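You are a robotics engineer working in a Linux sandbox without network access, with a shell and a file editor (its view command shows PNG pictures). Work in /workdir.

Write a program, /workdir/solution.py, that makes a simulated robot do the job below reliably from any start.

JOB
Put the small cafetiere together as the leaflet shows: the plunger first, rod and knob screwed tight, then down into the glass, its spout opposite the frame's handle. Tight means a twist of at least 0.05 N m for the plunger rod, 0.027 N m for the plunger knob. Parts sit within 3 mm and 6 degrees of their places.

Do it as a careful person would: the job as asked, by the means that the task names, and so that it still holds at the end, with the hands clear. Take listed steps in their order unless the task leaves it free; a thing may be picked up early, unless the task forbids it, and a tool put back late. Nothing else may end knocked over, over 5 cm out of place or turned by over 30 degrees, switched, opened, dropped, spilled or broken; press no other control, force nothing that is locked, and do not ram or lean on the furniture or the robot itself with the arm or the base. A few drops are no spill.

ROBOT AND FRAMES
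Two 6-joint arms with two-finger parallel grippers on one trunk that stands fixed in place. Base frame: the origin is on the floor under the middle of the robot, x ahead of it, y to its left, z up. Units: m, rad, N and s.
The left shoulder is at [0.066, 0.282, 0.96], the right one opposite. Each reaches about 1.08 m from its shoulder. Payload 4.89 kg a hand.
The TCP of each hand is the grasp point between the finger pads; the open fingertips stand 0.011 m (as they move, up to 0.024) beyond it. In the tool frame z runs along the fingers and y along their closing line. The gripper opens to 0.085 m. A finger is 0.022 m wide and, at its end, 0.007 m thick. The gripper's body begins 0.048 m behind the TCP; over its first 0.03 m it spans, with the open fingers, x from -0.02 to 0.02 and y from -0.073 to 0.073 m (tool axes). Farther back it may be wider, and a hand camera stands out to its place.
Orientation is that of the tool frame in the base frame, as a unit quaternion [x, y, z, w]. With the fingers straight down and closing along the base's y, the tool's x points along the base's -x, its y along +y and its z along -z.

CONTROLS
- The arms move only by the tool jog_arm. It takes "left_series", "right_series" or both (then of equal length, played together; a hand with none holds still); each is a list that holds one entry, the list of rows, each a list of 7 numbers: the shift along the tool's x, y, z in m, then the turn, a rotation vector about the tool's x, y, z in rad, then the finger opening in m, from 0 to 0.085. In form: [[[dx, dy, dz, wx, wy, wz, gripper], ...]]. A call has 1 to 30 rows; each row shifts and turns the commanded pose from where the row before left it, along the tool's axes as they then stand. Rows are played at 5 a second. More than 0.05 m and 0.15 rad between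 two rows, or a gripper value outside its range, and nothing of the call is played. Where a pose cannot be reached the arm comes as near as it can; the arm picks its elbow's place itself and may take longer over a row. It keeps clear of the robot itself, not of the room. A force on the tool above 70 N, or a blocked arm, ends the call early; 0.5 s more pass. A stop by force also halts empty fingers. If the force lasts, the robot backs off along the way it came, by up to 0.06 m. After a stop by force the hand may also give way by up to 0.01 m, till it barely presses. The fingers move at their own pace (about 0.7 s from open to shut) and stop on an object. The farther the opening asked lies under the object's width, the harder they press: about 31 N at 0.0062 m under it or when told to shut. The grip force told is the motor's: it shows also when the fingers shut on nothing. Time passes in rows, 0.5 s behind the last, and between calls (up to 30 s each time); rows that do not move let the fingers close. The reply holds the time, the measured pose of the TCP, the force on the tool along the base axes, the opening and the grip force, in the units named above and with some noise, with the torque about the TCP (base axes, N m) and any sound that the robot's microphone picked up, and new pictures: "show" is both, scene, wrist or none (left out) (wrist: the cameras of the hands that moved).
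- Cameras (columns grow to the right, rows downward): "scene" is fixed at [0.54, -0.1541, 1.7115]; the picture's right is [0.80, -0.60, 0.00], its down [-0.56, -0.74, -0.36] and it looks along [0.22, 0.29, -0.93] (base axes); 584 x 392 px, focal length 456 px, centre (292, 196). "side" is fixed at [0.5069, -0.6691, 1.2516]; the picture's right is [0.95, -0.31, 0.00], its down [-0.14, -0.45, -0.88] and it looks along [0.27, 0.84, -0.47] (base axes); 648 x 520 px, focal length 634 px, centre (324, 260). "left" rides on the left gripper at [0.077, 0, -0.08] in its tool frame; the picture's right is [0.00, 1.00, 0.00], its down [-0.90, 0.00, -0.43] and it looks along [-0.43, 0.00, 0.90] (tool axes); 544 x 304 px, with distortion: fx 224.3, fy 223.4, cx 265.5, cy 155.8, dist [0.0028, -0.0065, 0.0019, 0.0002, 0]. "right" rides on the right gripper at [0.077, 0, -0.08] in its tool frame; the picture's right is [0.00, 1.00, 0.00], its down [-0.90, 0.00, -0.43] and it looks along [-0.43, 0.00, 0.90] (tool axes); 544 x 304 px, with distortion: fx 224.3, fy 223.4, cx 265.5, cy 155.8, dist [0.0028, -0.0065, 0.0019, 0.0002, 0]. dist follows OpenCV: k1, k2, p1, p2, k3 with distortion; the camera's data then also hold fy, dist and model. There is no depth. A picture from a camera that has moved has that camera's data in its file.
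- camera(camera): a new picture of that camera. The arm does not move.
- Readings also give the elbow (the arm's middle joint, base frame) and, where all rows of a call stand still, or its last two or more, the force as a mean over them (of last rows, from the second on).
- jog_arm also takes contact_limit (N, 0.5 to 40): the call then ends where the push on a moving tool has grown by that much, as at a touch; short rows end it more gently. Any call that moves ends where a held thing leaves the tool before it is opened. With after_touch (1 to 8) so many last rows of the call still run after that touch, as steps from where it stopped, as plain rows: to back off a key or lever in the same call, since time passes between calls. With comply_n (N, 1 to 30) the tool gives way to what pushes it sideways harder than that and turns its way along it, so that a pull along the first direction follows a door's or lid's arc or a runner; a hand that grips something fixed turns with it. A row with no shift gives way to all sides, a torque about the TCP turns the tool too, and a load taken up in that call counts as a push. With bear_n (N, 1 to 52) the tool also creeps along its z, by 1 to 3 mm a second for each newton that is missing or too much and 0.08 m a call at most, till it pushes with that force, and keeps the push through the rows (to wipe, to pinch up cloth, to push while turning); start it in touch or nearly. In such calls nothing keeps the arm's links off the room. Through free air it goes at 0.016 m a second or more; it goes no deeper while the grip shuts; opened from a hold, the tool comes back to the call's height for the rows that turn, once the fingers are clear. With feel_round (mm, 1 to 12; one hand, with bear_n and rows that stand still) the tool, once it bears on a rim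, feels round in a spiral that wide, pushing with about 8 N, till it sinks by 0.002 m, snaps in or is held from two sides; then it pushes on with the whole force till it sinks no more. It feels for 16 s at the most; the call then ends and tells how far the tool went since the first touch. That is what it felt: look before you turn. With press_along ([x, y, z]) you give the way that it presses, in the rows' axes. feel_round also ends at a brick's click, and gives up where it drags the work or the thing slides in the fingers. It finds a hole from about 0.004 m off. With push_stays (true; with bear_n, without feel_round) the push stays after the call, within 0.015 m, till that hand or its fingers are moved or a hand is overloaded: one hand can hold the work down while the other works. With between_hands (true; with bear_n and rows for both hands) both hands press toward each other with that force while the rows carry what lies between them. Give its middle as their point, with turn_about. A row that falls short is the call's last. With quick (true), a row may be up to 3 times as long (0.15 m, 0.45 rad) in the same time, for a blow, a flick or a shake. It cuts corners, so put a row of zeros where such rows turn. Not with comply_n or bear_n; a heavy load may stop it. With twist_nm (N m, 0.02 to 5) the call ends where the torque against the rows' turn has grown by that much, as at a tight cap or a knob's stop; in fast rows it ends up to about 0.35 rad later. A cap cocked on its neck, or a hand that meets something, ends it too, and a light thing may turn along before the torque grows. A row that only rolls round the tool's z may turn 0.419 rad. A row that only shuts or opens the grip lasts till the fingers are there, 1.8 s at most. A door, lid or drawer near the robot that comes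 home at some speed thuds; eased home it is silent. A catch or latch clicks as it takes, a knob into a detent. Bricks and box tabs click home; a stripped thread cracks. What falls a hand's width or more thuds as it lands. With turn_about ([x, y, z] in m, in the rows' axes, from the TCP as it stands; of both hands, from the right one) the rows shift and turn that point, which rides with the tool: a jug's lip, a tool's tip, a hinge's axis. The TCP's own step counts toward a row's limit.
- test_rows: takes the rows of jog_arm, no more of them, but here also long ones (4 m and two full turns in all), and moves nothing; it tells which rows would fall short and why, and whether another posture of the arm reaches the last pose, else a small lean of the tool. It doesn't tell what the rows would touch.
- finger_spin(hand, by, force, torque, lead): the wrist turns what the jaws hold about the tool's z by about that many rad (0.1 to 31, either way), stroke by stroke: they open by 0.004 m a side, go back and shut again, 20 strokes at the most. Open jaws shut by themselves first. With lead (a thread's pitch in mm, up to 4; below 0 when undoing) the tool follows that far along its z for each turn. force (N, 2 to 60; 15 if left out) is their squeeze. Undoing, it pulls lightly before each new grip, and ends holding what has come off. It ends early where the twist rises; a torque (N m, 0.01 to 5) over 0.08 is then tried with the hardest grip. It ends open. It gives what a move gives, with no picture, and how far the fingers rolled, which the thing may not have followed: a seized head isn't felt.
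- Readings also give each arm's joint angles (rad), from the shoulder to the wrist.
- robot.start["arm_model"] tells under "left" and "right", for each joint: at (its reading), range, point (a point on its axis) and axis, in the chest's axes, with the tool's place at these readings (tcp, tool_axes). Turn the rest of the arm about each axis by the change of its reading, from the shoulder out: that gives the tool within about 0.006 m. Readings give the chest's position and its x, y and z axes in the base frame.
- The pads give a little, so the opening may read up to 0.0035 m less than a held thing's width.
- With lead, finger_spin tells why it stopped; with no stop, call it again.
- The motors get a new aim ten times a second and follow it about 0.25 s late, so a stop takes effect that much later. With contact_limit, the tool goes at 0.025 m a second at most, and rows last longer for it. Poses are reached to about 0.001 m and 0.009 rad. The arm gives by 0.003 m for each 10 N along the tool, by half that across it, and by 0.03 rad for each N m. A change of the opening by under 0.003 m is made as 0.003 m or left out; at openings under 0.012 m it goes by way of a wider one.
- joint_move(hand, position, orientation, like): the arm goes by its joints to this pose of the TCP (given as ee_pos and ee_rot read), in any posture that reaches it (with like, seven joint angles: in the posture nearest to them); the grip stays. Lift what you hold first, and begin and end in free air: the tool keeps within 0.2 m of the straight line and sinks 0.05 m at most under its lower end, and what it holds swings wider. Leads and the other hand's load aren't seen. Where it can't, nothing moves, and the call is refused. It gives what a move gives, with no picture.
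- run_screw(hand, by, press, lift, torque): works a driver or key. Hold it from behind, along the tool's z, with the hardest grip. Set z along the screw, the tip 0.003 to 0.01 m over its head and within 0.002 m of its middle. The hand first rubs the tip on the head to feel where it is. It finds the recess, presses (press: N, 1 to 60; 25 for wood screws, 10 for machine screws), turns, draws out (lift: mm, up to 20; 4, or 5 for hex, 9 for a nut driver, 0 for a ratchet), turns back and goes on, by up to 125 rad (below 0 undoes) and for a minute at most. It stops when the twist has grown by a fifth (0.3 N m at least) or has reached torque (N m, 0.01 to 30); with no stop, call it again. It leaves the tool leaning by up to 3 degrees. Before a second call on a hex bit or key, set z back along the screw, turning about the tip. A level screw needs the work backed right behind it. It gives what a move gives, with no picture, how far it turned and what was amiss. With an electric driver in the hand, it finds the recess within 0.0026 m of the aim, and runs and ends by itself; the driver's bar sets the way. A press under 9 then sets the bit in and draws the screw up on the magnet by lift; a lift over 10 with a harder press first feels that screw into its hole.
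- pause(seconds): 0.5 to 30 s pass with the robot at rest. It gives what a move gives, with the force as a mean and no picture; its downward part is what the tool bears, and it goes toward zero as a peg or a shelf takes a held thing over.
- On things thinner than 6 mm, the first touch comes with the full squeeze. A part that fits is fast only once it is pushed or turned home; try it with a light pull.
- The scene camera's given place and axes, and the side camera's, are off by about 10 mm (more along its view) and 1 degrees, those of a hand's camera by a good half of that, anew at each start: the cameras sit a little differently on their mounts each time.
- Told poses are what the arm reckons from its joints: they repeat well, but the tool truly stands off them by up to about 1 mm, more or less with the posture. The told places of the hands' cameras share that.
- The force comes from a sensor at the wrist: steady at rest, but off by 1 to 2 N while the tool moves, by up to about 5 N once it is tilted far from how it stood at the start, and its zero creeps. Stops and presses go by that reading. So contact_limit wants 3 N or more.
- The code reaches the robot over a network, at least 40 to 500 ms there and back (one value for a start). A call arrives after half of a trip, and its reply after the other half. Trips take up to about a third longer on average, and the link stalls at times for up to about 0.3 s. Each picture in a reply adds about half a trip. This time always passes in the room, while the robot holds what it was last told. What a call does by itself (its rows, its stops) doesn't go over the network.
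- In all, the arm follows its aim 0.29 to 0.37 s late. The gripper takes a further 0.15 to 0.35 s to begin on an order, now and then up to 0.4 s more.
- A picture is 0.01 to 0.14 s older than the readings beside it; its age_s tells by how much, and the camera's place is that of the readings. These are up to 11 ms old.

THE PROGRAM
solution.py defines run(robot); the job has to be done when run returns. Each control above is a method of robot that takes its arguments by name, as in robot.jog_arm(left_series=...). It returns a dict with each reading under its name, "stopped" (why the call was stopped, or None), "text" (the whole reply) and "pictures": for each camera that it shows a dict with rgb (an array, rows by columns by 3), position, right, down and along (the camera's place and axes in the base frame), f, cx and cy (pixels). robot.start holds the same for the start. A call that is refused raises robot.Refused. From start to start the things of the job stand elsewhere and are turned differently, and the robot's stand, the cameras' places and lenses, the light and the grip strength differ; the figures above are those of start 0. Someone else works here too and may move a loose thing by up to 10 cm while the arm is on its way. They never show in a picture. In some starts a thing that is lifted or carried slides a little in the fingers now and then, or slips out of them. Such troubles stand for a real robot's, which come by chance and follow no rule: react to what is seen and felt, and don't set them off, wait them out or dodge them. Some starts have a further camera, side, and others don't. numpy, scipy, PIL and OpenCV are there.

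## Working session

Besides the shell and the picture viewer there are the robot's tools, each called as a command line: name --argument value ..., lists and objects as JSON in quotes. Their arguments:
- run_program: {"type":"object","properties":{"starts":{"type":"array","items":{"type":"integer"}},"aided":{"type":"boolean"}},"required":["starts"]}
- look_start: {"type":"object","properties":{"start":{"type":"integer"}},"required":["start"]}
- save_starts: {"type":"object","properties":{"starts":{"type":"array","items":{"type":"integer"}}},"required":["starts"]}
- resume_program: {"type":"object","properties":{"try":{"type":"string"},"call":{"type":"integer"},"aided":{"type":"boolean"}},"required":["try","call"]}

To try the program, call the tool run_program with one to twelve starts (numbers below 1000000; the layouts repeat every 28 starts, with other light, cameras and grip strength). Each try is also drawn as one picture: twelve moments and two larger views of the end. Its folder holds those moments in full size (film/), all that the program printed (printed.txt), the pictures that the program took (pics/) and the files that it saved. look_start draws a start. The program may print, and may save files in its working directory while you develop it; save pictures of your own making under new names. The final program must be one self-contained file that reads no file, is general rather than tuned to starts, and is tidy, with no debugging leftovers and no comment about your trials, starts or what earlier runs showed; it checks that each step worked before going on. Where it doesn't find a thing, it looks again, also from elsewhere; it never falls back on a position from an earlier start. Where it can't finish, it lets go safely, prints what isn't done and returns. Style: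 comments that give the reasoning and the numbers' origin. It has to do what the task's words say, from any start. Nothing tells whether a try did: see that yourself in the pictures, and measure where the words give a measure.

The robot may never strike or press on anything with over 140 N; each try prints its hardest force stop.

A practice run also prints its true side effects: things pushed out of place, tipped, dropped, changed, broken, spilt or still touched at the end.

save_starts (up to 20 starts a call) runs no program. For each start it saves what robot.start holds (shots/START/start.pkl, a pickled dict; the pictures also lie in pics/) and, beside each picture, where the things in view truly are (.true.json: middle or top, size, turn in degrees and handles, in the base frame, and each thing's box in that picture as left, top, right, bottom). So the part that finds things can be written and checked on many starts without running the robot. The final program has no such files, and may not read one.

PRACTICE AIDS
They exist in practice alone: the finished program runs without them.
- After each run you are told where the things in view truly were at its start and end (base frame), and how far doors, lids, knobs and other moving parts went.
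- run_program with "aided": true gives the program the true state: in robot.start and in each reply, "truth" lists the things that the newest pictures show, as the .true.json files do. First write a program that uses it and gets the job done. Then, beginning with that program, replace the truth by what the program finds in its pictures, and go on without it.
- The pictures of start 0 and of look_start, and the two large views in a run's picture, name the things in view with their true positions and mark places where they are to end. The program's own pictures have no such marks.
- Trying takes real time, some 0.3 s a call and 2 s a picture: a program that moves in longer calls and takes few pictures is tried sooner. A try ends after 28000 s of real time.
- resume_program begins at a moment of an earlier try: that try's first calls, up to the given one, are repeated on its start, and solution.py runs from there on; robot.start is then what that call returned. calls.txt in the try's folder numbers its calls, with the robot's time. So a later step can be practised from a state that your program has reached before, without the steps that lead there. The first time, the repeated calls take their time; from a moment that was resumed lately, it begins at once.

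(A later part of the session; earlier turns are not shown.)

```bash
cd /workdir && wc -l src/*.py && cat src/a_geometry.py src/b_vision.py
```

```text
  276 src/a_geometry.py
  196 src/b_vision.py
  312 src/c_scene.py
  230 src/d_arm.py
  178 src/e_plan.py
  583 src/f_job.py
 1775 total
"""Put the small cafetiere together as its leaflet shows.

The leaflet's order: cross plate, fine filter, coarse filter, spiral plate, rod
(screwed tight), lid strainer, domed lid, knob (screwed tight); the plunger down
into the glass; the glass into the frame, its spout opposite the handle.

Only the two hand cameras are used. Every part is a solid of revolution, so one
routine finds them all: it draws the part's outline into the pictures and slides
it onto the edges there. Lengths are in m, angles in rad, forces in N.
"""
import copy
import functools
import itertools

import cv2
import numpy as np
from scipy import ndimage
from scipy.spatial.transform import Rotation

UP = np.array([0.0, 0.0, 1.0])
TABLE = 0.740                  # height of the bench top
BOARD = TABLE + 0.018          # the drying rack's board
PEGS = TABLE + 0.028           # underside of a disc on one of the rack's pegs
HOLE = TABLE + 0.004           # foot of the rod in its hole in the board


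class Trouble(Exception):
    """A step did not work; the text says what was seen or felt."""


def turn(vector):
    return Rotation.from_rotvec(vector).as_matrix()


def rotvec(matrix):
    return Rotation.from_matrix(matrix).as_rotvec()


def wrap(angle):
    return (angle + np.pi) % (2 * np.pi) - np.pi


def unit(vector):
    return vector / np.linalg.norm(vector, axis=-1, keepdims=True)


def tipped(axis):
    """The shortest rotation that takes the vertical to this axis."""
    side = np.cross(UP, axis)
    return turn(side / max(np.linalg.norm(side), 1e-9) * np.arccos(np.clip(axis[2], -1, 1)))


def level(point, z):
    return np.array([point[0], point[1], z])


def apart(a, b):
    """Distance between two points as seen from above."""
    return float(np.hypot(a[0] - b[0], a[1] - b[1]))


# ---------------------------------------------------------------- the parts

class Shape:
    """A solid of revolution, given in mm as measured in close-up pictures.

    profile: (radius, height) from the foot to the top. rings: further circles
    that show from above. hollow: one sees through it, so nothing is hidden.
    """

    def __init__(self, profile, rings=(), hollow=False):
        self.profile = np.array([(0, profile[0][1]), *profile, (0, profile[-1][1])]) / 1000
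        self.rings = np.array(rings).reshape(-1, 2) / 1000
        self.hollow = hollow
        self.radius, self.height = self.profile.max(axis=0)

    def outline(self, eye, step):
        """Points and tangents of the edges that show from eye (all in the part's frame)."""
        far, bearing = np.hypot(eye[0], eye[1]), np.arctan2(eye[1], eye[0])
        points, tangents = [], []

        def circle(r, z):
            a = np.linspace(0, 2 * np.pi, max(12, int(2 * np.pi * r / step)), endpoint=False)
            c, s = np.cos(a + bearing), np.sin(a + bearing)
            return np.cos(a), np.c_[r * c, r * s, z + 0 * a], np.c_[-s, c, 0 * a]

        for before, (r, z), after in zip(self.profile, self.profile[1:], self.profile[2:]):
            low, high = unit((r, z) - before), unit(after - (r, z))
            cos, p, t = circle(r, z)
            faces = [d[1] * (far * cos - r) - d[0] * (eye[2] - z) > 0 for d in (low, high)]
            sharp, ridge = low @ high < 0.7, low[0] * high[1] - low[1] * high[0] > 0
            # A circle shows where it is the silhouette, or a sharp corner between two faces in view.
            keep = (ridge & (faces[0] ^ faces[1])) | (sharp & (faces[0] & faces[1] | self.hollow))
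            points.append(p[keep]), tangents.append(t[keep])
        for r, z in self.rings:
            _, p, t = circle(r, z)
            points.append(p), tangents.append(t)
        # Where the line of sight grazes a cylinder or cone, its side shows as a straight edge. That tells
        # nothing about the distance, so close up it gets few points, lest it outvote the circles.
        for (r0, z0), (r1, z1) in zip(self.profile, self.profile[1:]):
            count = round(np.hypot(r1 - r0, z1 - z0) / max(step, 0.005))
            cos = (r0 + (r1 - r0) * (eye[2] - z0) / (z1 - z0)) / max(far, 1e-6) if z1 > z0 else 2
            if count and abs(cos) < 1:
                for a in bearing + np.arccos(cos) * np.array([1, -1]):
                    ends = np.array([[r * np.cos(a), r * np.sin(a), z] for r, z in ((r0, z0), (r1, z1))])
                    along = ends[1] - ends[0]
                    points.append(ends[0] + (np.arange(count)[:, None] + 0.5) / count * along)
                    tangents.append(np.tile(unit(along), (count, 1)))
        points, tangents = np.vstack(points), np.vstack(tangents)
        if self.hollow:
            return points, tangents
        rays = points[:, None] + unit(eye - points)[:, None] * np.geomspace(0.001, 0.06, 14)[:, None]
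        wall = np.interp(rays[..., 2], self.profile[:, 1], self.profile[:, 0], left=0, right=0)
        seen = (np.hypot(rays[..., 0], rays[..., 1]) > wall - 0.0004).all(axis=1)
        return points[seen], tangents[seen]

    def carrying(self, part, z):
        """The shape of this one with a part slid onto it, the part's foot at height z."""
        own = self.profile[1:-1]
        cuts = [(np.interp(h, own[:, 1], own[:, 0]), h) for h in (z - 1e-5, z + part.height + 1e-5)]
        above = [cuts[1], *own[own[:, 1] > cuts[1][1]]] if cuts[1][1] < self.height else []
        profile = [*own[own[:, 1] < cuts[0][1]], cuts[0], *(part.profile[1:-1] + (0, z)), *above]
        return Shape(np.array(profile) * 1000, np.vstack([self.rings, part.rings + (0, z)]) * 1000)

    def skin(self):
        """Points on the surface, for clearance checks and for masking it in a picture."""
        length = np.r_[0, np.cumsum(np.linalg.norm(np.diff(self.profile, axis=0), axis=1))]
        at = np.union1d(length, np.arange(0, length[-1], 0.01))
        r, z = (np.r_[np.interp(at, length, column), ring][:, None] for column, ring in zip(self.profile.T, self.rings.T))
        a = np.linspace(0, 2 * np.pi, 20, endpoint=False)
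        return np.stack([r * np.cos(a), r * np.sin(a), z + 0 * a], -1).reshape(-1, 3)


CROSS, FINE, COARSE, SPIRAL = "cross plate", "fine filter", "coarse filter", "spiral plate"
ROD, STRAINER, DOME, KNOB = "plunger rod", "lid strainer", "domed lid", "plunger knob"
GLASS, FRAME = "cafetiere glass", "cafetiere frame"
DISCS = (FINE, COARSE, SPIRAL)
SHAPES = {
    CROSS: Shape([(29.5, 0), (29.5, 6), (2.5, 6), (2.5, 27)], rings=[(26, 6)]),
    FINE: Shape([(29.5, 0), (29.5, 3)]),
    COARSE: Shape([(29.5, 0), (29.5, 3)]),
    SPIRAL: Shape([(29.5, 0), (29.5, 6)], rings=[(26, 6)]),
    ROD: Shape([(6.5, 0), (6.5, 17), (3, 17), (3, 139), (2.2, 139), (2.2, 149)]),
    STRAINER: Shape([(28.5, 0), (28.5, 12), (34.5, 12), (34.5, 13.7), (9.7, 15), (9.7, 25)], rings=[(3, 25)]),
    DOME: Shape([(35.5, 0), (35.5, 2.5), (24, 9), (11.5, 13.2), (11.5, 23)], rings=[(3, 23)]),
    KNOB: Shape([(8, 0), (12.5, 6), (12.5, 15), (9, 21), (4, 23)], rings=[(2.5, 0)]),
    GLASS: Shape([(34, 0), (34, 130)], hollow=True),
    FRAME: Shape([(38, 90)], rings=[(35.5, 90), (34.5, 7)], hollow=True),      # its sides mirror the bench
}
# The tilts at which a loose part may come to lie: level, or leaning on the rack or a peg.
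TILTS = dict.fromkeys((*DISCS, CROSS, STRAINER, DOME), (0, 0.2, 0.38, 0.55))
# The frame's handle is a tube; its middle runs through these points (radius, height).
HANDLE = np.array([(46, 82.5), (62, 82.5), (71, 79), (76, 70), (74, 31), (71, 24), (63, 19.5), (46, 15)]) / 1000
HANDLE_RADIUS = 0.0055

# Height of each part's foot in the finished plunger, which stands on its cross plate.
SEATS = {FINE: 0.006, COARSE: 0.009, SPIRAL: 0.012, ROD: 0.018, STRAINER: 0.0335, DOME: 0.0485, KNOB: 0.1575}
# The glass with the plunger in it: the lid lies on its rim, the knob stands just over the lid.
LID = 0.1325
FILLED = SHAPES[GLASS].carrying(SHAPES[DOME], LID).carrying(SHAPES[KNOB], 0.1625)
GLASS_FLOOR = 0.004            # what the plunger stands on in the glass
FRAME_FLOOR = 0.008            # what the glass stands on in the frame


def built(parts):
    """The shape of the cross plate with these parts on it."""
    return functools.reduce(lambda stack, part: stack.carrying(SHAPES[part], SEATS[part]), parts, SHAPES[CROSS])


class Thing:
    """A part and where it is: the middle of its underside, its axis, and for
    the glass and the frame the bearing of spout or handle."""

    def __init__(self, name, foot, axis=UP, bearing=None, shape=None):
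        self.name, self.shape = name, shape or SHAPES[name]
        self.foot, self.axis, self.bearing = np.array(foot, float), np.array(axis, float), bearing
        self.support = 0.0     # share of its outline that was found in the pictures

    def moved(self, foot, axis=None):
        return Thing(self.name, foot, self.axis if axis is None else axis, self.bearing, self.shape)

    def facing(self, bearing):
        return Thing(self.name, self.foot, self.axis, bearing, self.shape)

    def twisted(self, twist):
        bearing = None if self.bearing is None else self.bearing + twist[5]
        return Thing(self.name, self.foot + twist[:3], turn(twist[3:]) @ self.axis, bearing, self.shape)

    @property
    def handled(self):
        """Is this the frame, with its handle's bearing known?"""
        return self.name == FRAME and self.bearing is not None

    def handle(self, eye):
        """Points and tangents of the handle's two edges as they show from eye."""
        line = np.vstack([np.linspace(a, b, 1 + int(np.linalg.norm(b - a) / 0.003), endpoint=False)
                          for a, b in zip(HANDLE, HANDLE[1:])])
        line = self.foot + line @ [[np.cos(self.bearing), np.sin(self.bearing), 0], UP]
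        tangents = unit(np.gradient(line, axis=0))
        sides = np.cross(tangents, unit(eye - line))
        clear = np.linalg.norm(sides, axis=1) > 0.4        # a piece that points at the eye has no edges of its own
        return np.vstack([(line + k * HANDLE_RADIUS * unit(sides))[clear] for k in (1, -1)]), np.tile(tangents[clear], (2, 1))

    @property
    def lean(self):
        """The sine of its tilt."""
        return np.hypot(*self.axis[:2])

    @property
    def toppled(self):
        return self.axis[2] < 0.75

    @property
    def top(self):
        return self.foot[2] + (self.shape.profile @ (self.lean, self.axis[2])).max()

    @property
    def bottom(self):
        return self.foot[2] + (self.shape.profile @ (-self.lean, self.axis[2])).min()

    def columns(self):
        """Upright cylinders (x, y, radius, top) that enclose it."""
        profile = self.shape.profile
        steps = [(r, z) for r, z in profile[1:-1] if not ((profile[:, 0] >= r) & (profile[:, 1] > z)).any()]
        if self.toppled:
            steps = [*profile[1:-1], *((np.interp(z, *profile.T[::-1]), z) for z in np.arange(0.01, self.shape.height, 0.01))]
        columns = [(*(self.foot + z * self.axis)[:2], r, self.foot[2] + z * self.axis[2] + r * self.lean) for r, z in steps]
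        if self.handled:               # its feet reach out 0.048, its handle 0.084
            way = np.array([np.cos(self.bearing), np.sin(self.bearing)])
            columns += [(*self.foot[:2], 0.048, TABLE + 0.015)]
            columns += [(*(self.foot[:2] + r * way), 0.010, self.top) for r in (0.046, 0.06, 0.075)]
        return columns

    def world(self, points):
        return self.foot + np.asarray(points) @ tipped(self.axis).T


# ---------------------------------------------------------------- the gripper

def fingertip(opening):
    """How far the fingertips stand beyond the TCP: 0.011 when open, up to 0.024 as the
    fingers swing shut on their links, which are 0.0575 long."""
    return float(np.sqrt(0.0575 ** 2 - (opening / 2 - 0.00565) ** 2) - 0.0331)


def pad_edges(opening):
    """Points and tangents (tool frame) of the edges of both finger pads that the hand's camera sees."""
    near, far = 0.00905, -0.01045      # the pad's two sides; these sizes were measured in the hands' pictures
    y0, y1, z1 = opening / 2, opening / 2 + 0.00817, fingertip(opening)
    z0 = z1 - 0.0351
    lines = [((near, y0, z1), (near, y1, z1), 5), ((near, y0, z1), (far, y0, z1), 8), ((far, y0, z1), (far, y0, z0), 14),
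             ((near, y1, z1), (near, y1, z0), 8), ((near, y0 + 0.002, z0), (near, y1, z0), 4)]
    points = np.vstack([np.linspace(a, b, n + 4)[2:-2] for a, b, n in lines])
    tangents = np.vstack([np.tile(unit(np.subtract(b, a)), (n, 1)) for a, b, n in lines])
    return tuple(np.vstack([a, a * (1, -1, 1)]) for a in (points, tangents))


def gripper_blocks(opening):
    """The hand as tapering blocks, each by its 8 corners in the tool frame; the fingers come first.
    The sizes are the robot's data, completed from pictures of the hand."""
    gap, tip = opening / 2, fingertip(opening)
    knuckle = np.interp(opening, [0, 0.06, 0.085], [0.063, 0.072, 0.078])

    def block(*ends):
        return np.array([[[(x, y, z) for y in ys] for x in xs] for z, xs, ys in ends])

    pad, wide = (-0.011, 0.011), (-0.02, 0.02)
    finger = [block((tip, pad, (gap, gap + 0.007)), (tip - 0.006, pad, (gap, gap + 0.007))),
              block((tip - 0.006, pad, (gap, gap + 0.014)), (tip - 0.038, pad, (gap, gap + 0.015))),
              block((tip - 0.038, (-0.018, 0.018), (gap, gap + 0.026)), (-0.055, wide, (0.012, knuckle)))]
    boxes = [(-0.048, -0.055, wide, (-0.04, 0.04)), (-0.055, -0.095, wide, (-knuckle, knuckle)),
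             (-0.095, -0.19, (-0.038, 0.038), (-0.038, 0.038)),
             (-0.085, -0.125, (0.04, 0.10), (-0.015, 0.015)),           # camera and its bracket
             (-0.085, -0.125, (-0.058, -0.032), (-0.018, 0.018))]       # box on the other side
    return (finger + [b * (1, -1, 1) for b in finger]
            + [block((z0, xs, ys), (z1, xs, ys)) for z0, z1, xs, ys in boxes])


# ---------------------------------------------------------------- pictures

class View:
    """One picture of an arm's camera. mount is that camera's error (shift and turn along
    its own axes); all its views share the array, so a calibration corrects them all."""

    def __init__(self, picture, arm):
        self.mount, self.tcp, self.tool, self.opening = arm.mount, arm.pose.tcp, arm.pose.tool, arm.opening
        self.told_eye, self.told_axes = arm.pose.world(arm.eye), self.tool @ arm.eye_axes
        self.focal = np.array([picture["f"], picture["fy"]])
        self.centre = np.array([picture["cx"], picture["cy"]])
        self.dist = picture["dist"]
        self.rgb = cv2.GaussianBlur(picture["rgb"].astype(np.float32), (0, 0), 0.6)
        self.gx, self.gy = (cv2.Scharr(self.rgb, cv2.CV_32F, *d, scale=1 / 32) for d in ((1, 0), (0, 1)))
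        self.slope = np.sqrt((self.gx ** 2 + self.gy ** 2).mean(axis=2))
        self.noise = max(float(np.median(self.slope)), 0.4)   # most of a picture is plain bench
        self.bench = None                                     # its colour; see tint
        self.aim()

    def aim(self):
        """Place the camera by the present calibration and mask the fingers."""
        self.eye = self.told_eye + self.told_axes @ self.mount[:3]
        self.axes = self.told_axes @ turn(self.mount[3:])
        self.free = np.zeros(self.slope.shape, np.float32)
        self.free[3:-3, 3:-3] = 1
        for block in gripper_blocks(self.opening)[:6]:
            self.hide(self.tcp + block.reshape(-1, 3) @ self.tool.T)

    def hide(self, points):
        hull = cv2.convexHull(np.round(self.project(points)).clip(-4000, 4000).astype(np.int32))
        cv2.fillConvexPoly(self.free, hull, 0)
        cv2.polylines(self.free, [hull], True, 0, 6)

    def without(self, points):
        """This view, less what lies behind these points."""
        view = copy.copy(self)
        view.free = self.free.copy()
        view.hide(points)
        return view

    def project(self, points):
        p = (points - self.eye) @ self.axes
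        depth = np.maximum(p[..., 2], 1e-3)
        x, y = (p[..., 0] / depth).clip(-3, 3), (p[..., 1] / depth).clip(-3, 3)
        k1, k2, p1, p2, k3 = self.dist
        r2 = np.minimum(x * x + y * y, 2.5)              # the lens model holds only within the picture
        radial = 1 + r2 * (k1 + r2 * (k2 + r2 * k3))
        bent = np.stack([x * radial + 2 * p1 * x * y + p2 * (r2 + 2 * x * x),
                         y * radial + 2 * p2 * x * y + p1 * (r2 + 2 * y * y)], -1)
        return bent * self.focal + self.centre

    @staticmethod
    def sample(image, pixels):
        """Values of an image at pixels (any array of them), zero outside."""
        grid = (pixels[None] if pixels.ndim == 2 else pixels).astype(np.float32)
        values = cv2.remap(image, grid[..., 0], grid[..., 1], cv2.INTER_LINEAR)
        return values[0] if pixels.ndim == 2 else values

    def colours(self, points):
        """Colours at points in the room, NaN where the picture does not show them."""
        pixels = self.project(points)
        return np.where(self.sample(self.free, pixels)[..., None] > 0.99, self.sample(self.rgb, pixels), np.nan)

    def outline(self, thing):
        """The thing's edge points that this picture shows: room points, pixels and
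        edge normals, and the share of the whole outline that they make up."""
        axes = tipped(thing.axis)
        eye = (self.eye - thing.foot) @ axes
        pixel = np.linalg.norm(eye - UP * thing.shape.height / 2) / self.focal[0]
        points, tangents = thing.shape.outline(eye, max(2.5 * pixel, 0.002))
        pieces = [(thing.foot + points @ axes.T, tangents @ axes.T), *([thing.handle(self.eye)] if thing.handled else [])]
        points, pixels, normals = self.trace(*map(np.vstack, zip(*pieces)))
        hidden_under = BOARD if thing.name == ROD and np.isclose(thing.foot[2], HOLE) else 0
        shown = (self.sample(self.free, pixels) > 0.99) & (points[:, 2] >= hidden_under)
        return points[shown], pixels[shown], normals[shown], shown.mean()

    def share(self, thing, shift):
        """The share of the thing's outline that would show if the hand stood elsewhere by this shift."""
        return self.outline(thing.moved(thing.foot - shift))[3]

    def trace(self, points, tangents):
        pixels = self.project(points)
        return points, pixels, unit(self.project(points + 2e-4 * tangents) - pixels + 1e-9)[:, ::-1] * (1, -1)

    def pads(self):
        points, tangents = pad_edges(self.opening)
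        return self.trace(self.tcp + points @ self.tool.T, tangents @ self.tool.T)

    def edge_strength(self, pixels, normals):
        """0 to 1: is there an edge with this normal? A faint edge counts like a bright
        one, or the glass and the grey metal would lose against every highlight."""
        gx, gy = self.sample(self.gx, pixels), self.sample(self.gy, pixels)
        nx, ny = normals[..., :1], normals[..., 1:]
        across = np.sqrt(((gx * nx + gy * ny) ** 2).mean(axis=-1))
        along = np.sqrt(((gy * nx - gx * ny) ** 2).mean(axis=-1))
        clear = np.maximum(across - 1.5 * along - self.noise, 0)
        return clear / (clear + 1.5 * self.noise), across

    def edges(self, outline, reach, strongest=False):
        """Match an outline to the nearest (or strongest) edges within reach pixels. Gives the room
        points, how their pixels move across the edge with them, the distances and their weights."""
        points, pixels, normals = outline[:3]
        if len(points) < 8:
            return np.zeros((0, 3)), np.zeros((0, 3)), np.zeros(0), np.zeros(0)
        steps = np.arange(-reach - 1, reach + 1.1, 0.5)
        strength, slope = self.edge_strength(pixels[:, None] + steps[:, None] * normals[:, None], normals[:, None])
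        left, middle, right = slope[:, :-2], slope[:, 1:-1], slope[:, 2:]
        merit = ((middle > left) & (middle >= right)) * strength[:, 1:-1]
        best = np.arange(len(points)), (merit * (middle if strongest else np.exp(-(steps[1:-1] / reach) ** 2))).argmax(axis=1)
        bend = np.minimum(left[best] - 2 * middle[best] + right[best], -1e-6)
        offsets = steps[1:-1][best[1]] + (0.25 * (left[best] - right[best]) / bend).clip(-0.5, 0.5)
        rates = np.stack([((self.project(points + d) - pixels) * normals).sum(axis=1) / 1e-4
                          for d in 1e-4 * np.eye(3)], axis=1)
        return points, rates, offsets, merit[best]


def twist_rates(points, rates, pivot):
    """How edge pixels move with a shift and with a turn about the pivot."""
    return np.hstack([rates, np.cross(points - pivot, rates)])


def trust(offsets, weights, reach):
    """Least-squares weights that let stray edges fade out; a good edge lies within about 0.4 pixel."""
    return weights / (1 + (offsets / (0.2 * reach + 0.1)) ** 2) ** 2 / 0.4 ** 2


def fit(thing, views, freedom=None, reaches=(4, 3, 2, 1.5, 1.5)):
    """Slide a thing's outline onto the edges of the views. Each row of freedom is a way in which it may be
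    off, and about how far: a shift and a turn about its foot. Without it, it stays on what it rests on."""
    if freedom is None:
        leans = thing.lean > 0.001
        freedom = np.diag([0.01, 0.01, 0.002, 0.08, 0.08, 0.1])[[True, True, leans, leans, leans, thing.handled]]
    thing, off = thing.moved(thing.foot), np.zeros(len(freedom))
    for reach in reaches:
        points, rates, offsets, weights = map(np.concatenate, zip(*(v.edges(v.outline(thing), reach) for v in views)))
        if len(points) < 8:
            return thing
        rates = twist_rates(points, rates, thing.foot) @ freedom.T
        weighted = rates.T * trust(offsets, weights, reach)
        step = np.linalg.solve(weighted @ rates + np.eye(len(off)), weighted @ offsets - off)
        off += step
        thing = thing.twisted(step @ freedom)
    thing.support = float(np.mean(weights * np.exp(-((offsets - rates @ step) / 0.9) ** 2)))
    return thing


def locate(thing, views, spread):
    """Fit the thing within spread of its place, at its height. Ringed parts match their own outline in more
    than one way, so the three likeliest places are all tried; of like fits the nearest is taken."""
    pixel = min(np.linalg.norm(v.eye - thing.foot) / v.focal[0] for v in views)
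    count = min(int(spread / (1.3 * pixel)) + 1, 25)
    x, y = np.mgrid[-count:count + 1, -count:count + 1] * spread / count
    shifts, score = np.stack([x, y, 0 * x], -1), np.zeros(x.shape)
    for view in views:
        points, _, normals, _ = view.outline(thing)
        if len(points):
            points, normals = (a[::1 + len(points) // 120] for a in (points, normals))
            pixels = view.project(points + shifts.reshape(-1, 1, 3))
            score += view.edge_strength(pixels, normals[None])[0].sum(axis=1).reshape(x.shape)
    score *= np.hypot(x, y) <= spread
    peaks = (score == ndimage.maximum_filter(score, 3)) & (score > 0.7 * score.max())
    starts = [0 * UP, *shifts[peaks][np.argsort(-score[peaks])[:3]]]
    fits = [fit(thing.moved(thing.foot + shift), views) for shift in starts]
    best = max(fits, key=lambda t: t.support - 10 * apart(t.foot, thing.foot))
    for _ in range(3 * (best.lean > 0.001 and best.support > 0.15)):       # sliding alone is slow to find a tilt
        twists = 0.08 * np.r_[[np.zeros(6)], np.eye(6)[3:5], -np.eye(6)[3:5]]
        best = max((fit(best.twisted(twist), views) for twist in twists), key=lambda t: t.support)
    return best


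def calibrate(views):
    """Correct one camera's mount by the finger pads, whose place in the hand is known. That makes it
    exact where it counts, at the fingers: a few tenths of a mm there, 1 to 2 mm across the bench."""
    mount, line = views[0].mount, np.arange(-0.015, 0.0151, 0.001)
    shifts = np.array(list(itertools.product(line, line, line[::2])))
    score = 0
    for view in views:
        points, _, normals = (a[::2] for a in view.pads())
        pixels = view.project(points - (shifts @ view.told_axes.T)[:, None])
        score = score + view.edge_strength(pixels, normals[None])[0].mean(axis=1)
    mount[:3] += shifts[np.argmax(score)]
    prior = np.diag(1 / np.r_[[0.005] * 3, [0.008] * 3] ** 2)      # the robot's data: about 6 mm, 0.6 degrees
    for reach in (5, 5, 4, 3, 3, 2.5, 2, 2, 2):
        normal, pull = prior.copy(), -prior @ mount
        for view in views:
            view.aim()
            points, rates, offsets, weights = view.edges(view.pads(), reach, strongest=True)
            twist = twist_rates(points, rates, view.eye)
            rates = -np.hstack([twist[:, :3] @ view.told_axes, twist[:, 3:] @ view.told_axes])
            weighted = rates.T * trust(offsets, weights, 1.5 * reach)
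            normal, pull = normal + weighted @ rates, pull + weighted @ offsets
        mount += np.linalg.solve(normal, pull)
    for view in views:
        view.aim()
```

```bash
cd /workdir && cat src/c_scene.py
```

```text
# ---------------------------------------------------------------- the bench

CELL = 0.0025
GRID = np.stack(np.meshgrid(np.arange(0.45, 1.2, CELL), np.arange(-0.6, 0.85, CELL), [0.0], indexing="ij"), -1)[:, :, 0]
AHEAD = (GRID[..., 0] > 0.62) & (GRID[..., 0] < 1.0) & (np.abs(GRID[..., 1] - 0.1) < 0.45)   # surely bench


def on_grid(image, points):
    """Values of a map of the bench under points in the room."""
    cells = np.round((points[..., :2] - GRID[0, 0, :2]) / CELL).astype(int).clip(0, np.array(image.shape) - 1)
    return image[cells[..., 0], cells[..., 1]]


def distance_from(point):
    """For each cell the distance to the point, as seen from above."""
    return np.hypot(GRID[..., 0] - point[0], GRID[..., 1] - point[1])


def distance_to(mask):
    """For each cell the distance to the mask; inside it the depth, as a negative number."""
    return CELL * (ndimage.distance_transform_edt(~mask) - ndimage.distance_transform_edt(mask))


def largest(mask):
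    labels, count = ndimage.label(mask)
    return labels == 1 + np.argmax(np.bincount(labels.ravel(), minlength=count + 2)[1:])


def in_box(places, angle):
    """0 to 1: do these places (x + iy) lie on a board of the rack's size, 0.24 by 0.15, that is turned by the angle?"""
    along = places * np.exp(-1j * angle)
    return np.clip(0.5 + np.minimum(0.12 - np.abs(along.real), 0.075 - np.abs(along.imag)) / CELL, 0, 1).astype(np.float32)


def tint(view, points):
    """Brightness, warmth (red over blue) and green at these points, as logarithms relative to the
    bench in the same picture: that takes out each camera's exposure and colour cast."""
    basis = np.array([[1 / 3, 1, -0.5], [1 / 3, 0, 1], [1 / 3, -1, -0.5]])
    if view.bench is None:
        bench = view.colours((GRID + UP * TABLE)[AHEAD][::23])
        bench = bench if np.isfinite(bench).any() else view.rgb.reshape(-1, 3)
        view.bench = np.nanmedian(np.log(bench + 8) @ basis, axis=0)
    return np.log(view.colours(points) + 8) @ basis - view.bench


class Survey:
    """Several views of the bench, laid onto level planes: what lies at a plane's height
    falls on the same spot in all of them, and everything else is smeared out."""

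    def __init__(self, views):
        self.views = views
        self.field = functools.lru_cache(maxsize=None)(self.edge_field)

    def edge_field(self, z):
        """Per cell a complex number: the edge's strength, and twice the angle of its normal."""
        total = seen = 0
        for view in self.views:
            pixels = view.project(GRID + UP * z)
            gx, gy, slope, free = (view.sample(a, pixels) for a in (view.gx, view.gy, view.slope, view.free))
            rate = (np.gradient(pixels, axis=0) + 1j * np.gradient(pixels, axis=1)).astype(np.complex64)
            angle = ((gx * rate[..., :1] + gy * rate[..., 1:]) ** 2).sum(axis=-1)
            clear = np.maximum(slope - 1.5 * view.noise, 0)
            total = total + free * clear / (clear + 1.5 * view.noise) * angle / (np.abs(angle) + 1e-9)
            seen = seen + free
        return total / np.maximum(seen, 2)

    def posts(self):
        """Per cell: how well a thin upright line shows there, between 0.04 and 0.135 over the bench."""
        total = seen = 0
        for view in self.views:
            low, high = (view.project(GRID + UP * (TABLE + z)) for z in (0.04, 0.135))
            normals = unit(high - low + 1e-9)[..., ::-1] * (1, -1)
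            for pixels in np.linspace(low, high, 7):
                free = view.sample(view.free, pixels)
                total, seen = total + free * view.edge_strength(pixels, normals)[0], seen + free
        return cv2.GaussianBlur(total / np.maximum(seen, 14), (0, 0), 1)

    def match(self, thing):
        """Per cell: how well the outline of a thing at the origin, as seen from above, shows if it is moved there."""
        if thing.name == ROD and not thing.toppled:        # from above it is little more than a dot
            return self.posts
        axes = tipped(thing.axis)
        points, tangents = (a @ axes.T for a in thing.shape.outline(UP @ axes, CELL))
        cells, layers = np.round((thing.foot + points)[:, :2] / CELL).astype(int), np.round((thing.foot + points)[:, 2] / 0.005)
        normals, reach, score = -np.exp(2j * np.arctan2(tangents[:, 1], tangents[:, 0])), np.abs(cells).max(), 0
        for layer in np.unique(layers):
            kernel = np.zeros((2 * reach + 1,) * 2, np.complex64)
            np.add.at(kernel, tuple(cells[layers == layer].T + reach), normals[layers == layer])
            score += sum(cv2.filter2D(part(self.field(0.005 * layer)), -1, part(kernel)) for part in (np.real, np.imag))
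        return cv2.GaussianBlur(score, (0, 0), 0.6) / len(points)

    def front_edge(self):
        """Where the bench begins: the x of the longest straight edge that runs across in front."""
        rows, columns = np.arange(10, 140)[:, None], np.arange(100, 400)       # x to 0.8, y from -0.35 to 0.4
        edges = self.field(TABLE).real
        score = [edges[rows + np.round(slant * (columns - 250)).astype(int), columns].mean(axis=1)
                 for slant in np.linspace(-0.06, 0.06, 25)]
        return GRID[rows[np.max(score, axis=0).argmax(), 0], 0, 0]


def surface(thing, views):
    """How the thing's top looks: brightness, warmth and green (see tint), and how strongly the colour changes
    four and six times round the axis, as the spokes of cross plate and spiral plate make it do."""
    shape, a = thing.shape, np.linspace(0, 2 * np.pi, 48, endpoint=False)
    r = shape.radius * np.linspace(0.4, 0.75, 4)[:, None]
    upper = shape.profile[len(shape.profile) - 1 - shape.profile[::-1, 0].argmax():][::-1]
    points = thing.world(np.stack([r * np.cos(a), r * np.sin(a), np.interp(r, *upper.T) + 0 * a], -1))
    looks, power = [], 0
    for view in views:
        colours = tint(view, points)
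        if np.isfinite(colours).all():
            looks.append(np.median(colours, axis=(0, 1)))
            # Squared, the waves of real spokes add up over the views, light or dark; those of highlights do not.
            waves = np.fft.rfft(colours.mean(axis=0), axis=0) ** 2
            power = power + waves.sum(axis=1) / (np.abs(waves[2:]).sum() + 1e-9)
    return (*np.median(looks, axis=0), *(np.abs(power[[n, 2 * n]]).sum() / np.abs(power[2:]).sum() for n in (4, 6))) if looks else None


def mark(thing, views):
    """The bearing of the frame's black handle, or of the glass's red scale, which runs down
    from its spout; and how much darker or redder than the rest of the circle it is."""
    if thing.name == FRAME:
        line, channel, most = [(50, 82), (58, 82), (66, 81), (74, 74), (76, 62), (75, 50), (74, 38)], 0, 1.0
    else:
        line, channel, most = [(34.3, z) for z in range(44, 110, 6)], 2, 0.15
    (r, z), a = np.array(line).T[..., None] / 1000, np.radians(np.arange(360))
    points = thing.world(np.stack([r * np.cos(a), r * np.sin(a), z + 0 * a], -1))
    total = count = 1e-9
    for view in views:
        signs = -tint(view, points)[..., channel]
        # A view counts by how far apart it shows neighbouring bearings, across the mark.
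        pixels = view.project(points)
        along, round_it = unit(np.gradient(pixels, axis=0) + 1e-9), np.roll(pixels, 1, axis=1) - pixels
        weights = np.abs(along[..., 0] * round_it[..., 1] - along[..., 1] * round_it[..., 0]) * np.isfinite(signs)
        if weights.any():
            total = total + (weights * np.nan_to_num(signs - np.nanmedian(signs)).clip(-most, most)).sum(axis=0)
            count = count + weights.sum(axis=0)
    round_it = total / (count + 0.2 * np.mean(count)) + np.zeros(360)
    round_it = ndimage.gaussian_filter1d(round_it - np.median(round_it), 2, mode="wrap")
    peak, near = round_it.argmax(), np.arange(-15, 16)
    weights = np.maximum(round_it[(peak + near) % 360] - 0.55 * round_it[peak], 1e-9)
    return np.radians(peak + near @ weights / weights.sum()), round_it[peak] / most


def with_handle(frame, views):
    """Fit the frame with its handle, both where that was thought to be and where it looks darkest."""
    bearings = [mark(frame, views)[0], *([frame.bearing] if frame.handled else [])]
    fits = [locate(frame.facing(b + d), views, 0.003) for b in bearings for d in (-0.06, 0, 0.06)]
    return max(fits, key=lambda t: t.support)


def under_lid(glass, view):
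    """The view, less what the lid and the knob on this glass hide."""
    skin = glass.shape.skin()
    return view.without(glass.world(skin[skin[:, 2] >= LID])) if glass.shape is FILLED else view


def in_front(view, thing, bearing):
    """Is the camera close in front of this side of the thing? From farther round than
    35 degrees, the glass's scale merges with its silhouette and seems to lie elsewhere."""
    ahead, beside = (turn(-UP * bearing) @ (view.eye - thing.foot))[:2]
    return 0.07 < ahead < 0.16 and abs(beside) < 0.7 * ahead


def spout_bearing(glass, view):
    """The spout's bearing, if the view has it in front. A shift of 0.6 mm would pass for
    a degree, so the glass is fitted in this very view, which cancels the camera's error."""
    glass = fit(glass, [view])
    bearing, clear = mark(glass, [under_lid(glass, view)])
    return bearing if clear > 0.3 and in_front(view, glass, bearing) else None


def handle_bearing(frame, glass, view):
    """The bearing of the handle round the glass that stands in the frame, if the view shows it clearly."""
    glass = fit(glass, [view])
    frame, views = frame.moved(level(glass.foot, TABLE)), [under_lid(glass, view)]
    freedom = np.diag([0.0005, 0.0005, 0, 0, 0, 0.1])          # the glass has little play in there
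    frame = max((fit(frame.facing(frame.bearing + d), views, freedom) for d in (-0.06, 0, 0.06)), key=lambda t: t.support)
    darkest, clear = mark(frame, views)
    return frame.bearing if clear > 0.45 and abs(wrap(darkest - frame.bearing)) < 0.15 else None


def likeness(thing, views):
    """0 to 1: does what lies there look like this part? Outlines alone cannot tell the
    discs apart, nor the two lids. Each limit lies midway between the looks it parts."""
    if thing.shape is not SHAPES[thing.name]:
        margin = 9.0                       # what has been put together is told by its outline
    elif thing.name in (GLASS, FRAME):
        margin = (mark(thing, views)[1] - (0.4 if thing.name == FRAME else 0.12)) / 0.04
    elif (look := surface(thing, views)) is None:
        margin = -1.0
    else:
        bright, warm, green, four, six = look
        # Steel in a shadow is as dark as the black parts, but warmer, so the two are added.
        light, gold = (bright + warm + 0.18) / 0.06, (green - 0.12) / 0.03
        cross, steel = (four - 0.28) / 0.04, max(light, (six - 0.32) / 0.04)
        margin = {CROSS: min(cross, -gold), FINE: gold, COARSE: -steel - (cross > 0), SPIRAL: min(steel, -gold, -cross),
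                  STRAINER: -light, DOME: min(light, -gold), KNOB: -light - 3.5}.get(thing.name, 9)
    return float(1 / (1 + np.exp(-np.clip(margin, -9, 9))))


class Bench:
    """What stands where: the job's parts, the rack, the side wall, and whatever else is not bare bench."""

    def __init__(self):
        self.things, self.pegs = {}, []
        self.front = self.wall = self.bare = self.rack = self.strange = None
        self.hole = None                   # where the rod stood, once it has been taken from there

    def chart(self, survey):
        """Map the bare bench, its edges and the wooden rack."""
        plain, wood, seen = (np.zeros(GRID.shape[:2]) for _ in range(3))
        for view in survey.views:
            bright, warm, _ = np.moveaxis(tint(view, GRID + UP * TABLE), -1, 0)
            slope = view.sample(cv2.blur(view.slope, (3, 3)), view.project(GRID + UP * TABLE))
            plain += (np.abs(warm) < 0.14) & (bright > -0.7) & (bright < 0.35) & (slope < 3 * view.noise + 1)
            bright, warm, _ = np.moveaxis(tint(view, GRID + UP * BOARD), -1, 0)
            wood += (warm > 0.22) & (bright > -0.2)            # it has about 0.5, half of that where overexposed
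            seen += np.isfinite(warm)
        self.front = survey.front_edge()
        on_bench = GRID[..., 0] > self.front
        # A shadow or a tall thing covers a spot in some views only, so two plain sightings prove it bare.
        self.bare = largest(ndimage.binary_opening((plain >= np.clip(seen / 2, 1, 2)) & on_bench, iterations=2))
        self.wall = np.percentile([GRID[0, row.nonzero()[0][-1], 1] for row in self.bare if row.any()], 75)
        # The rack is the rectangle of its size that holds the most wood.
        wood = wood / np.maximum(seen, 1) * (on_bench & ndimage.binary_dilation(AHEAD, iterations=30))
        line = CELL * np.arange(-58, 59)
        boxes = [in_box(line[:, None] + 1j * line, angle) for angle in np.radians(np.arange(0, 180, 1.5))]
        held = np.array([cv2.filter2D(wood.astype(np.float32), -1, box, borderType=cv2.BORDER_CONSTANT) for box in boxes])
        box, *cell = np.unravel_index(held.argmax(), held.shape)
        self.rack = distance_to(in_box((GRID - GRID[tuple(cell)])[..., :2] @ (1, 1j), np.radians(1.5 * box)) > 0.5)

    def usual_lies(self, name, shape, lift):
        """How a part stands on the bench and on the rack, each with the cells where it may."""
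        heights = np.where(self.rack < 0, PEGS if name in DISCS else BOARD, TABLE)
        if name == ROD:
            heights[self.rack < 0 if self.hole is None else distance_from(self.hole) < 0.006] = HOLE
        return [(Thing(name, UP * (z + lift), shape=shape), heights == z) for z in np.unique(heights)]

    def odd_lies(self, name, tilt):
        """The same for a part that has fallen or leans; from one bearing to the next its outline moves by 8 mm."""
        shape = SHAPES[name]
        size = max(shape.radius, shape.height / 2) * (tilt > 0)
        grounds = [(TABLE, self.rack > -size), (BOARD, self.rack < size), (PEGS, self.rack < 0)][:2 + (name in DISCS)]
        for bearing in np.linspace(0, 2 * np.pi, 1 + int(2 * np.pi * np.sin(tilt) * size / 0.008), endpoint=False):
            axis = turn(UP * bearing) @ (np.sin(tilt), 0, np.cos(tilt))
            thing = Thing(name, -axis * shape.height / 2, axis)
            for ground, cells in grounds:
                yield thing.moved(thing.foot + UP * (ground - thing.bottom)), cells

    @staticmethod
    def likeliest(lies, survey, allowed, count):
        """Fit a part at so many of the places where one of these lies shows best."""
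        things, score, which = [], np.zeros(allowed.shape), np.zeros(allowed.shape, int)
        for thing, cells in lies:
            own = survey.match(thing) * (cells & allowed)
            score, which = np.maximum(score, own), np.where(own > score, len(things), which)
            things.append(thing)
        peaks = np.argwhere((score == ndimage.maximum_filter(score, 13)) & (score > 0.02))
        for cell in sorted(map(tuple, peaks), key=lambda cell: -score[cell])[:count]:
            thing = things[which[cell]]
            yield locate(thing.moved(thing.foot + GRID[cell]), survey.views, 0.006)

    def find(self, name, shape, survey, others, near=None, lift=0.0, carried=False):
        """The part as it lies, or None. near is where it was last seen, lift how far over the bench it stands.
        Odd lies are tried if it was being carried, or does not show clearly in its usual one."""
        # Parts lie on the rack or amid bare bench, which rules out the leaflets' drawings of them.
        allowed = (self.rack < 0) | ((distance_to(self.bare) < 0.05) & (GRID[..., 0] > self.front))
        least = 0.2                            # clutter gets a merit of up to 0.19, bare bench of up to 0.12
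        if shape is SHAPES[GLASS]:             # it is faint, but the bench shows through it
            allowed, least = (distance_to(self.bare) < 0.015) & (self.rack > 0), 0.15
        if near is not None:
            allowed &= distance_from(near) < 0.15
        for other in others:                   # a fallen disc may lie half over another
            allowed &= distance_from(other.foot) > max(other.shape.radius, shape.radius) / (2 if carried else 1)
        fits = [(least, None), *((t.support * likeness(t, survey.views), t)
                               for t in self.likeliest(self.usual_lies(name, shape, lift), survey, allowed, 8))]
        if shape is SHAPES[name] and (carried or max(merit for merit, _ in fits) < 0.4):
            for tilt in TILTS.get(name, ()):
                # A fallen part has other lights and shadows; its freedom alone gains a fit about 0.03.
                fits += [(t.support * likeness(t, survey.views) ** (0.3 if carried else 1) - 0.03, t)
                         for t in self.likeliest(self.odd_lies(name, tilt), survey, allowed, 3) if tilt == 0 or t.lean > 0.07]
        return max(fits, key=lambda pair: pair[0])[1]

    def columns(self, ignore=()):
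        return [c for name, thing in self.things.items() if name not in ignore for c in thing.columns()] + self.pegs

    def mark_strange(self):
        """All that covers the bench and is no part of the job is strange, and is kept clear of."""
        known = self.rack < 0.02
        for x, y, radius, top in self.columns():
            known |= distance_from((x, y)) < radius + 0.025 + 0.3 * (top - TABLE)
        strange = ~self.bare & ~known & (GRID[..., 0] > self.front + 0.03)
        self.strange = distance_to(ndimage.binary_opening(strange, iterations=3))

    def clearance(self, points, ignore=()):
        """How far the nearest obstacle is from each point. Heights are known better
        than places, so the room above a thing counts double, that above the rack fivefold."""
        z = points[:, 2]
        strange = on_grid(self.strange, points)
        # A strange thing is taken to be 0.05 high at its edge and to rise twice as fast as it
        # widens, up to 0.28: that covers the mill's parts and the leaning leaflets.
        room = np.maximum(strange, (z - TABLE - np.minimum(0.05 - 2 * np.minimum(strange, 0), 0.28)) / 2)
        room = np.minimum(room, self.wall - points[:, 1])
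        room = np.minimum(room, np.maximum(on_grid(self.rack, points), 5 * (z - BOARD)))
        room = np.minimum(room, np.where(z < TABLE, z - TABLE, np.inf))
        for x, y, radius, top in self.columns(ignore):
            room = np.minimum(room, np.maximum(np.hypot(points[:, 0] - x, points[:, 1] - y) - radius, 2 * (z - top)))
        return room
```

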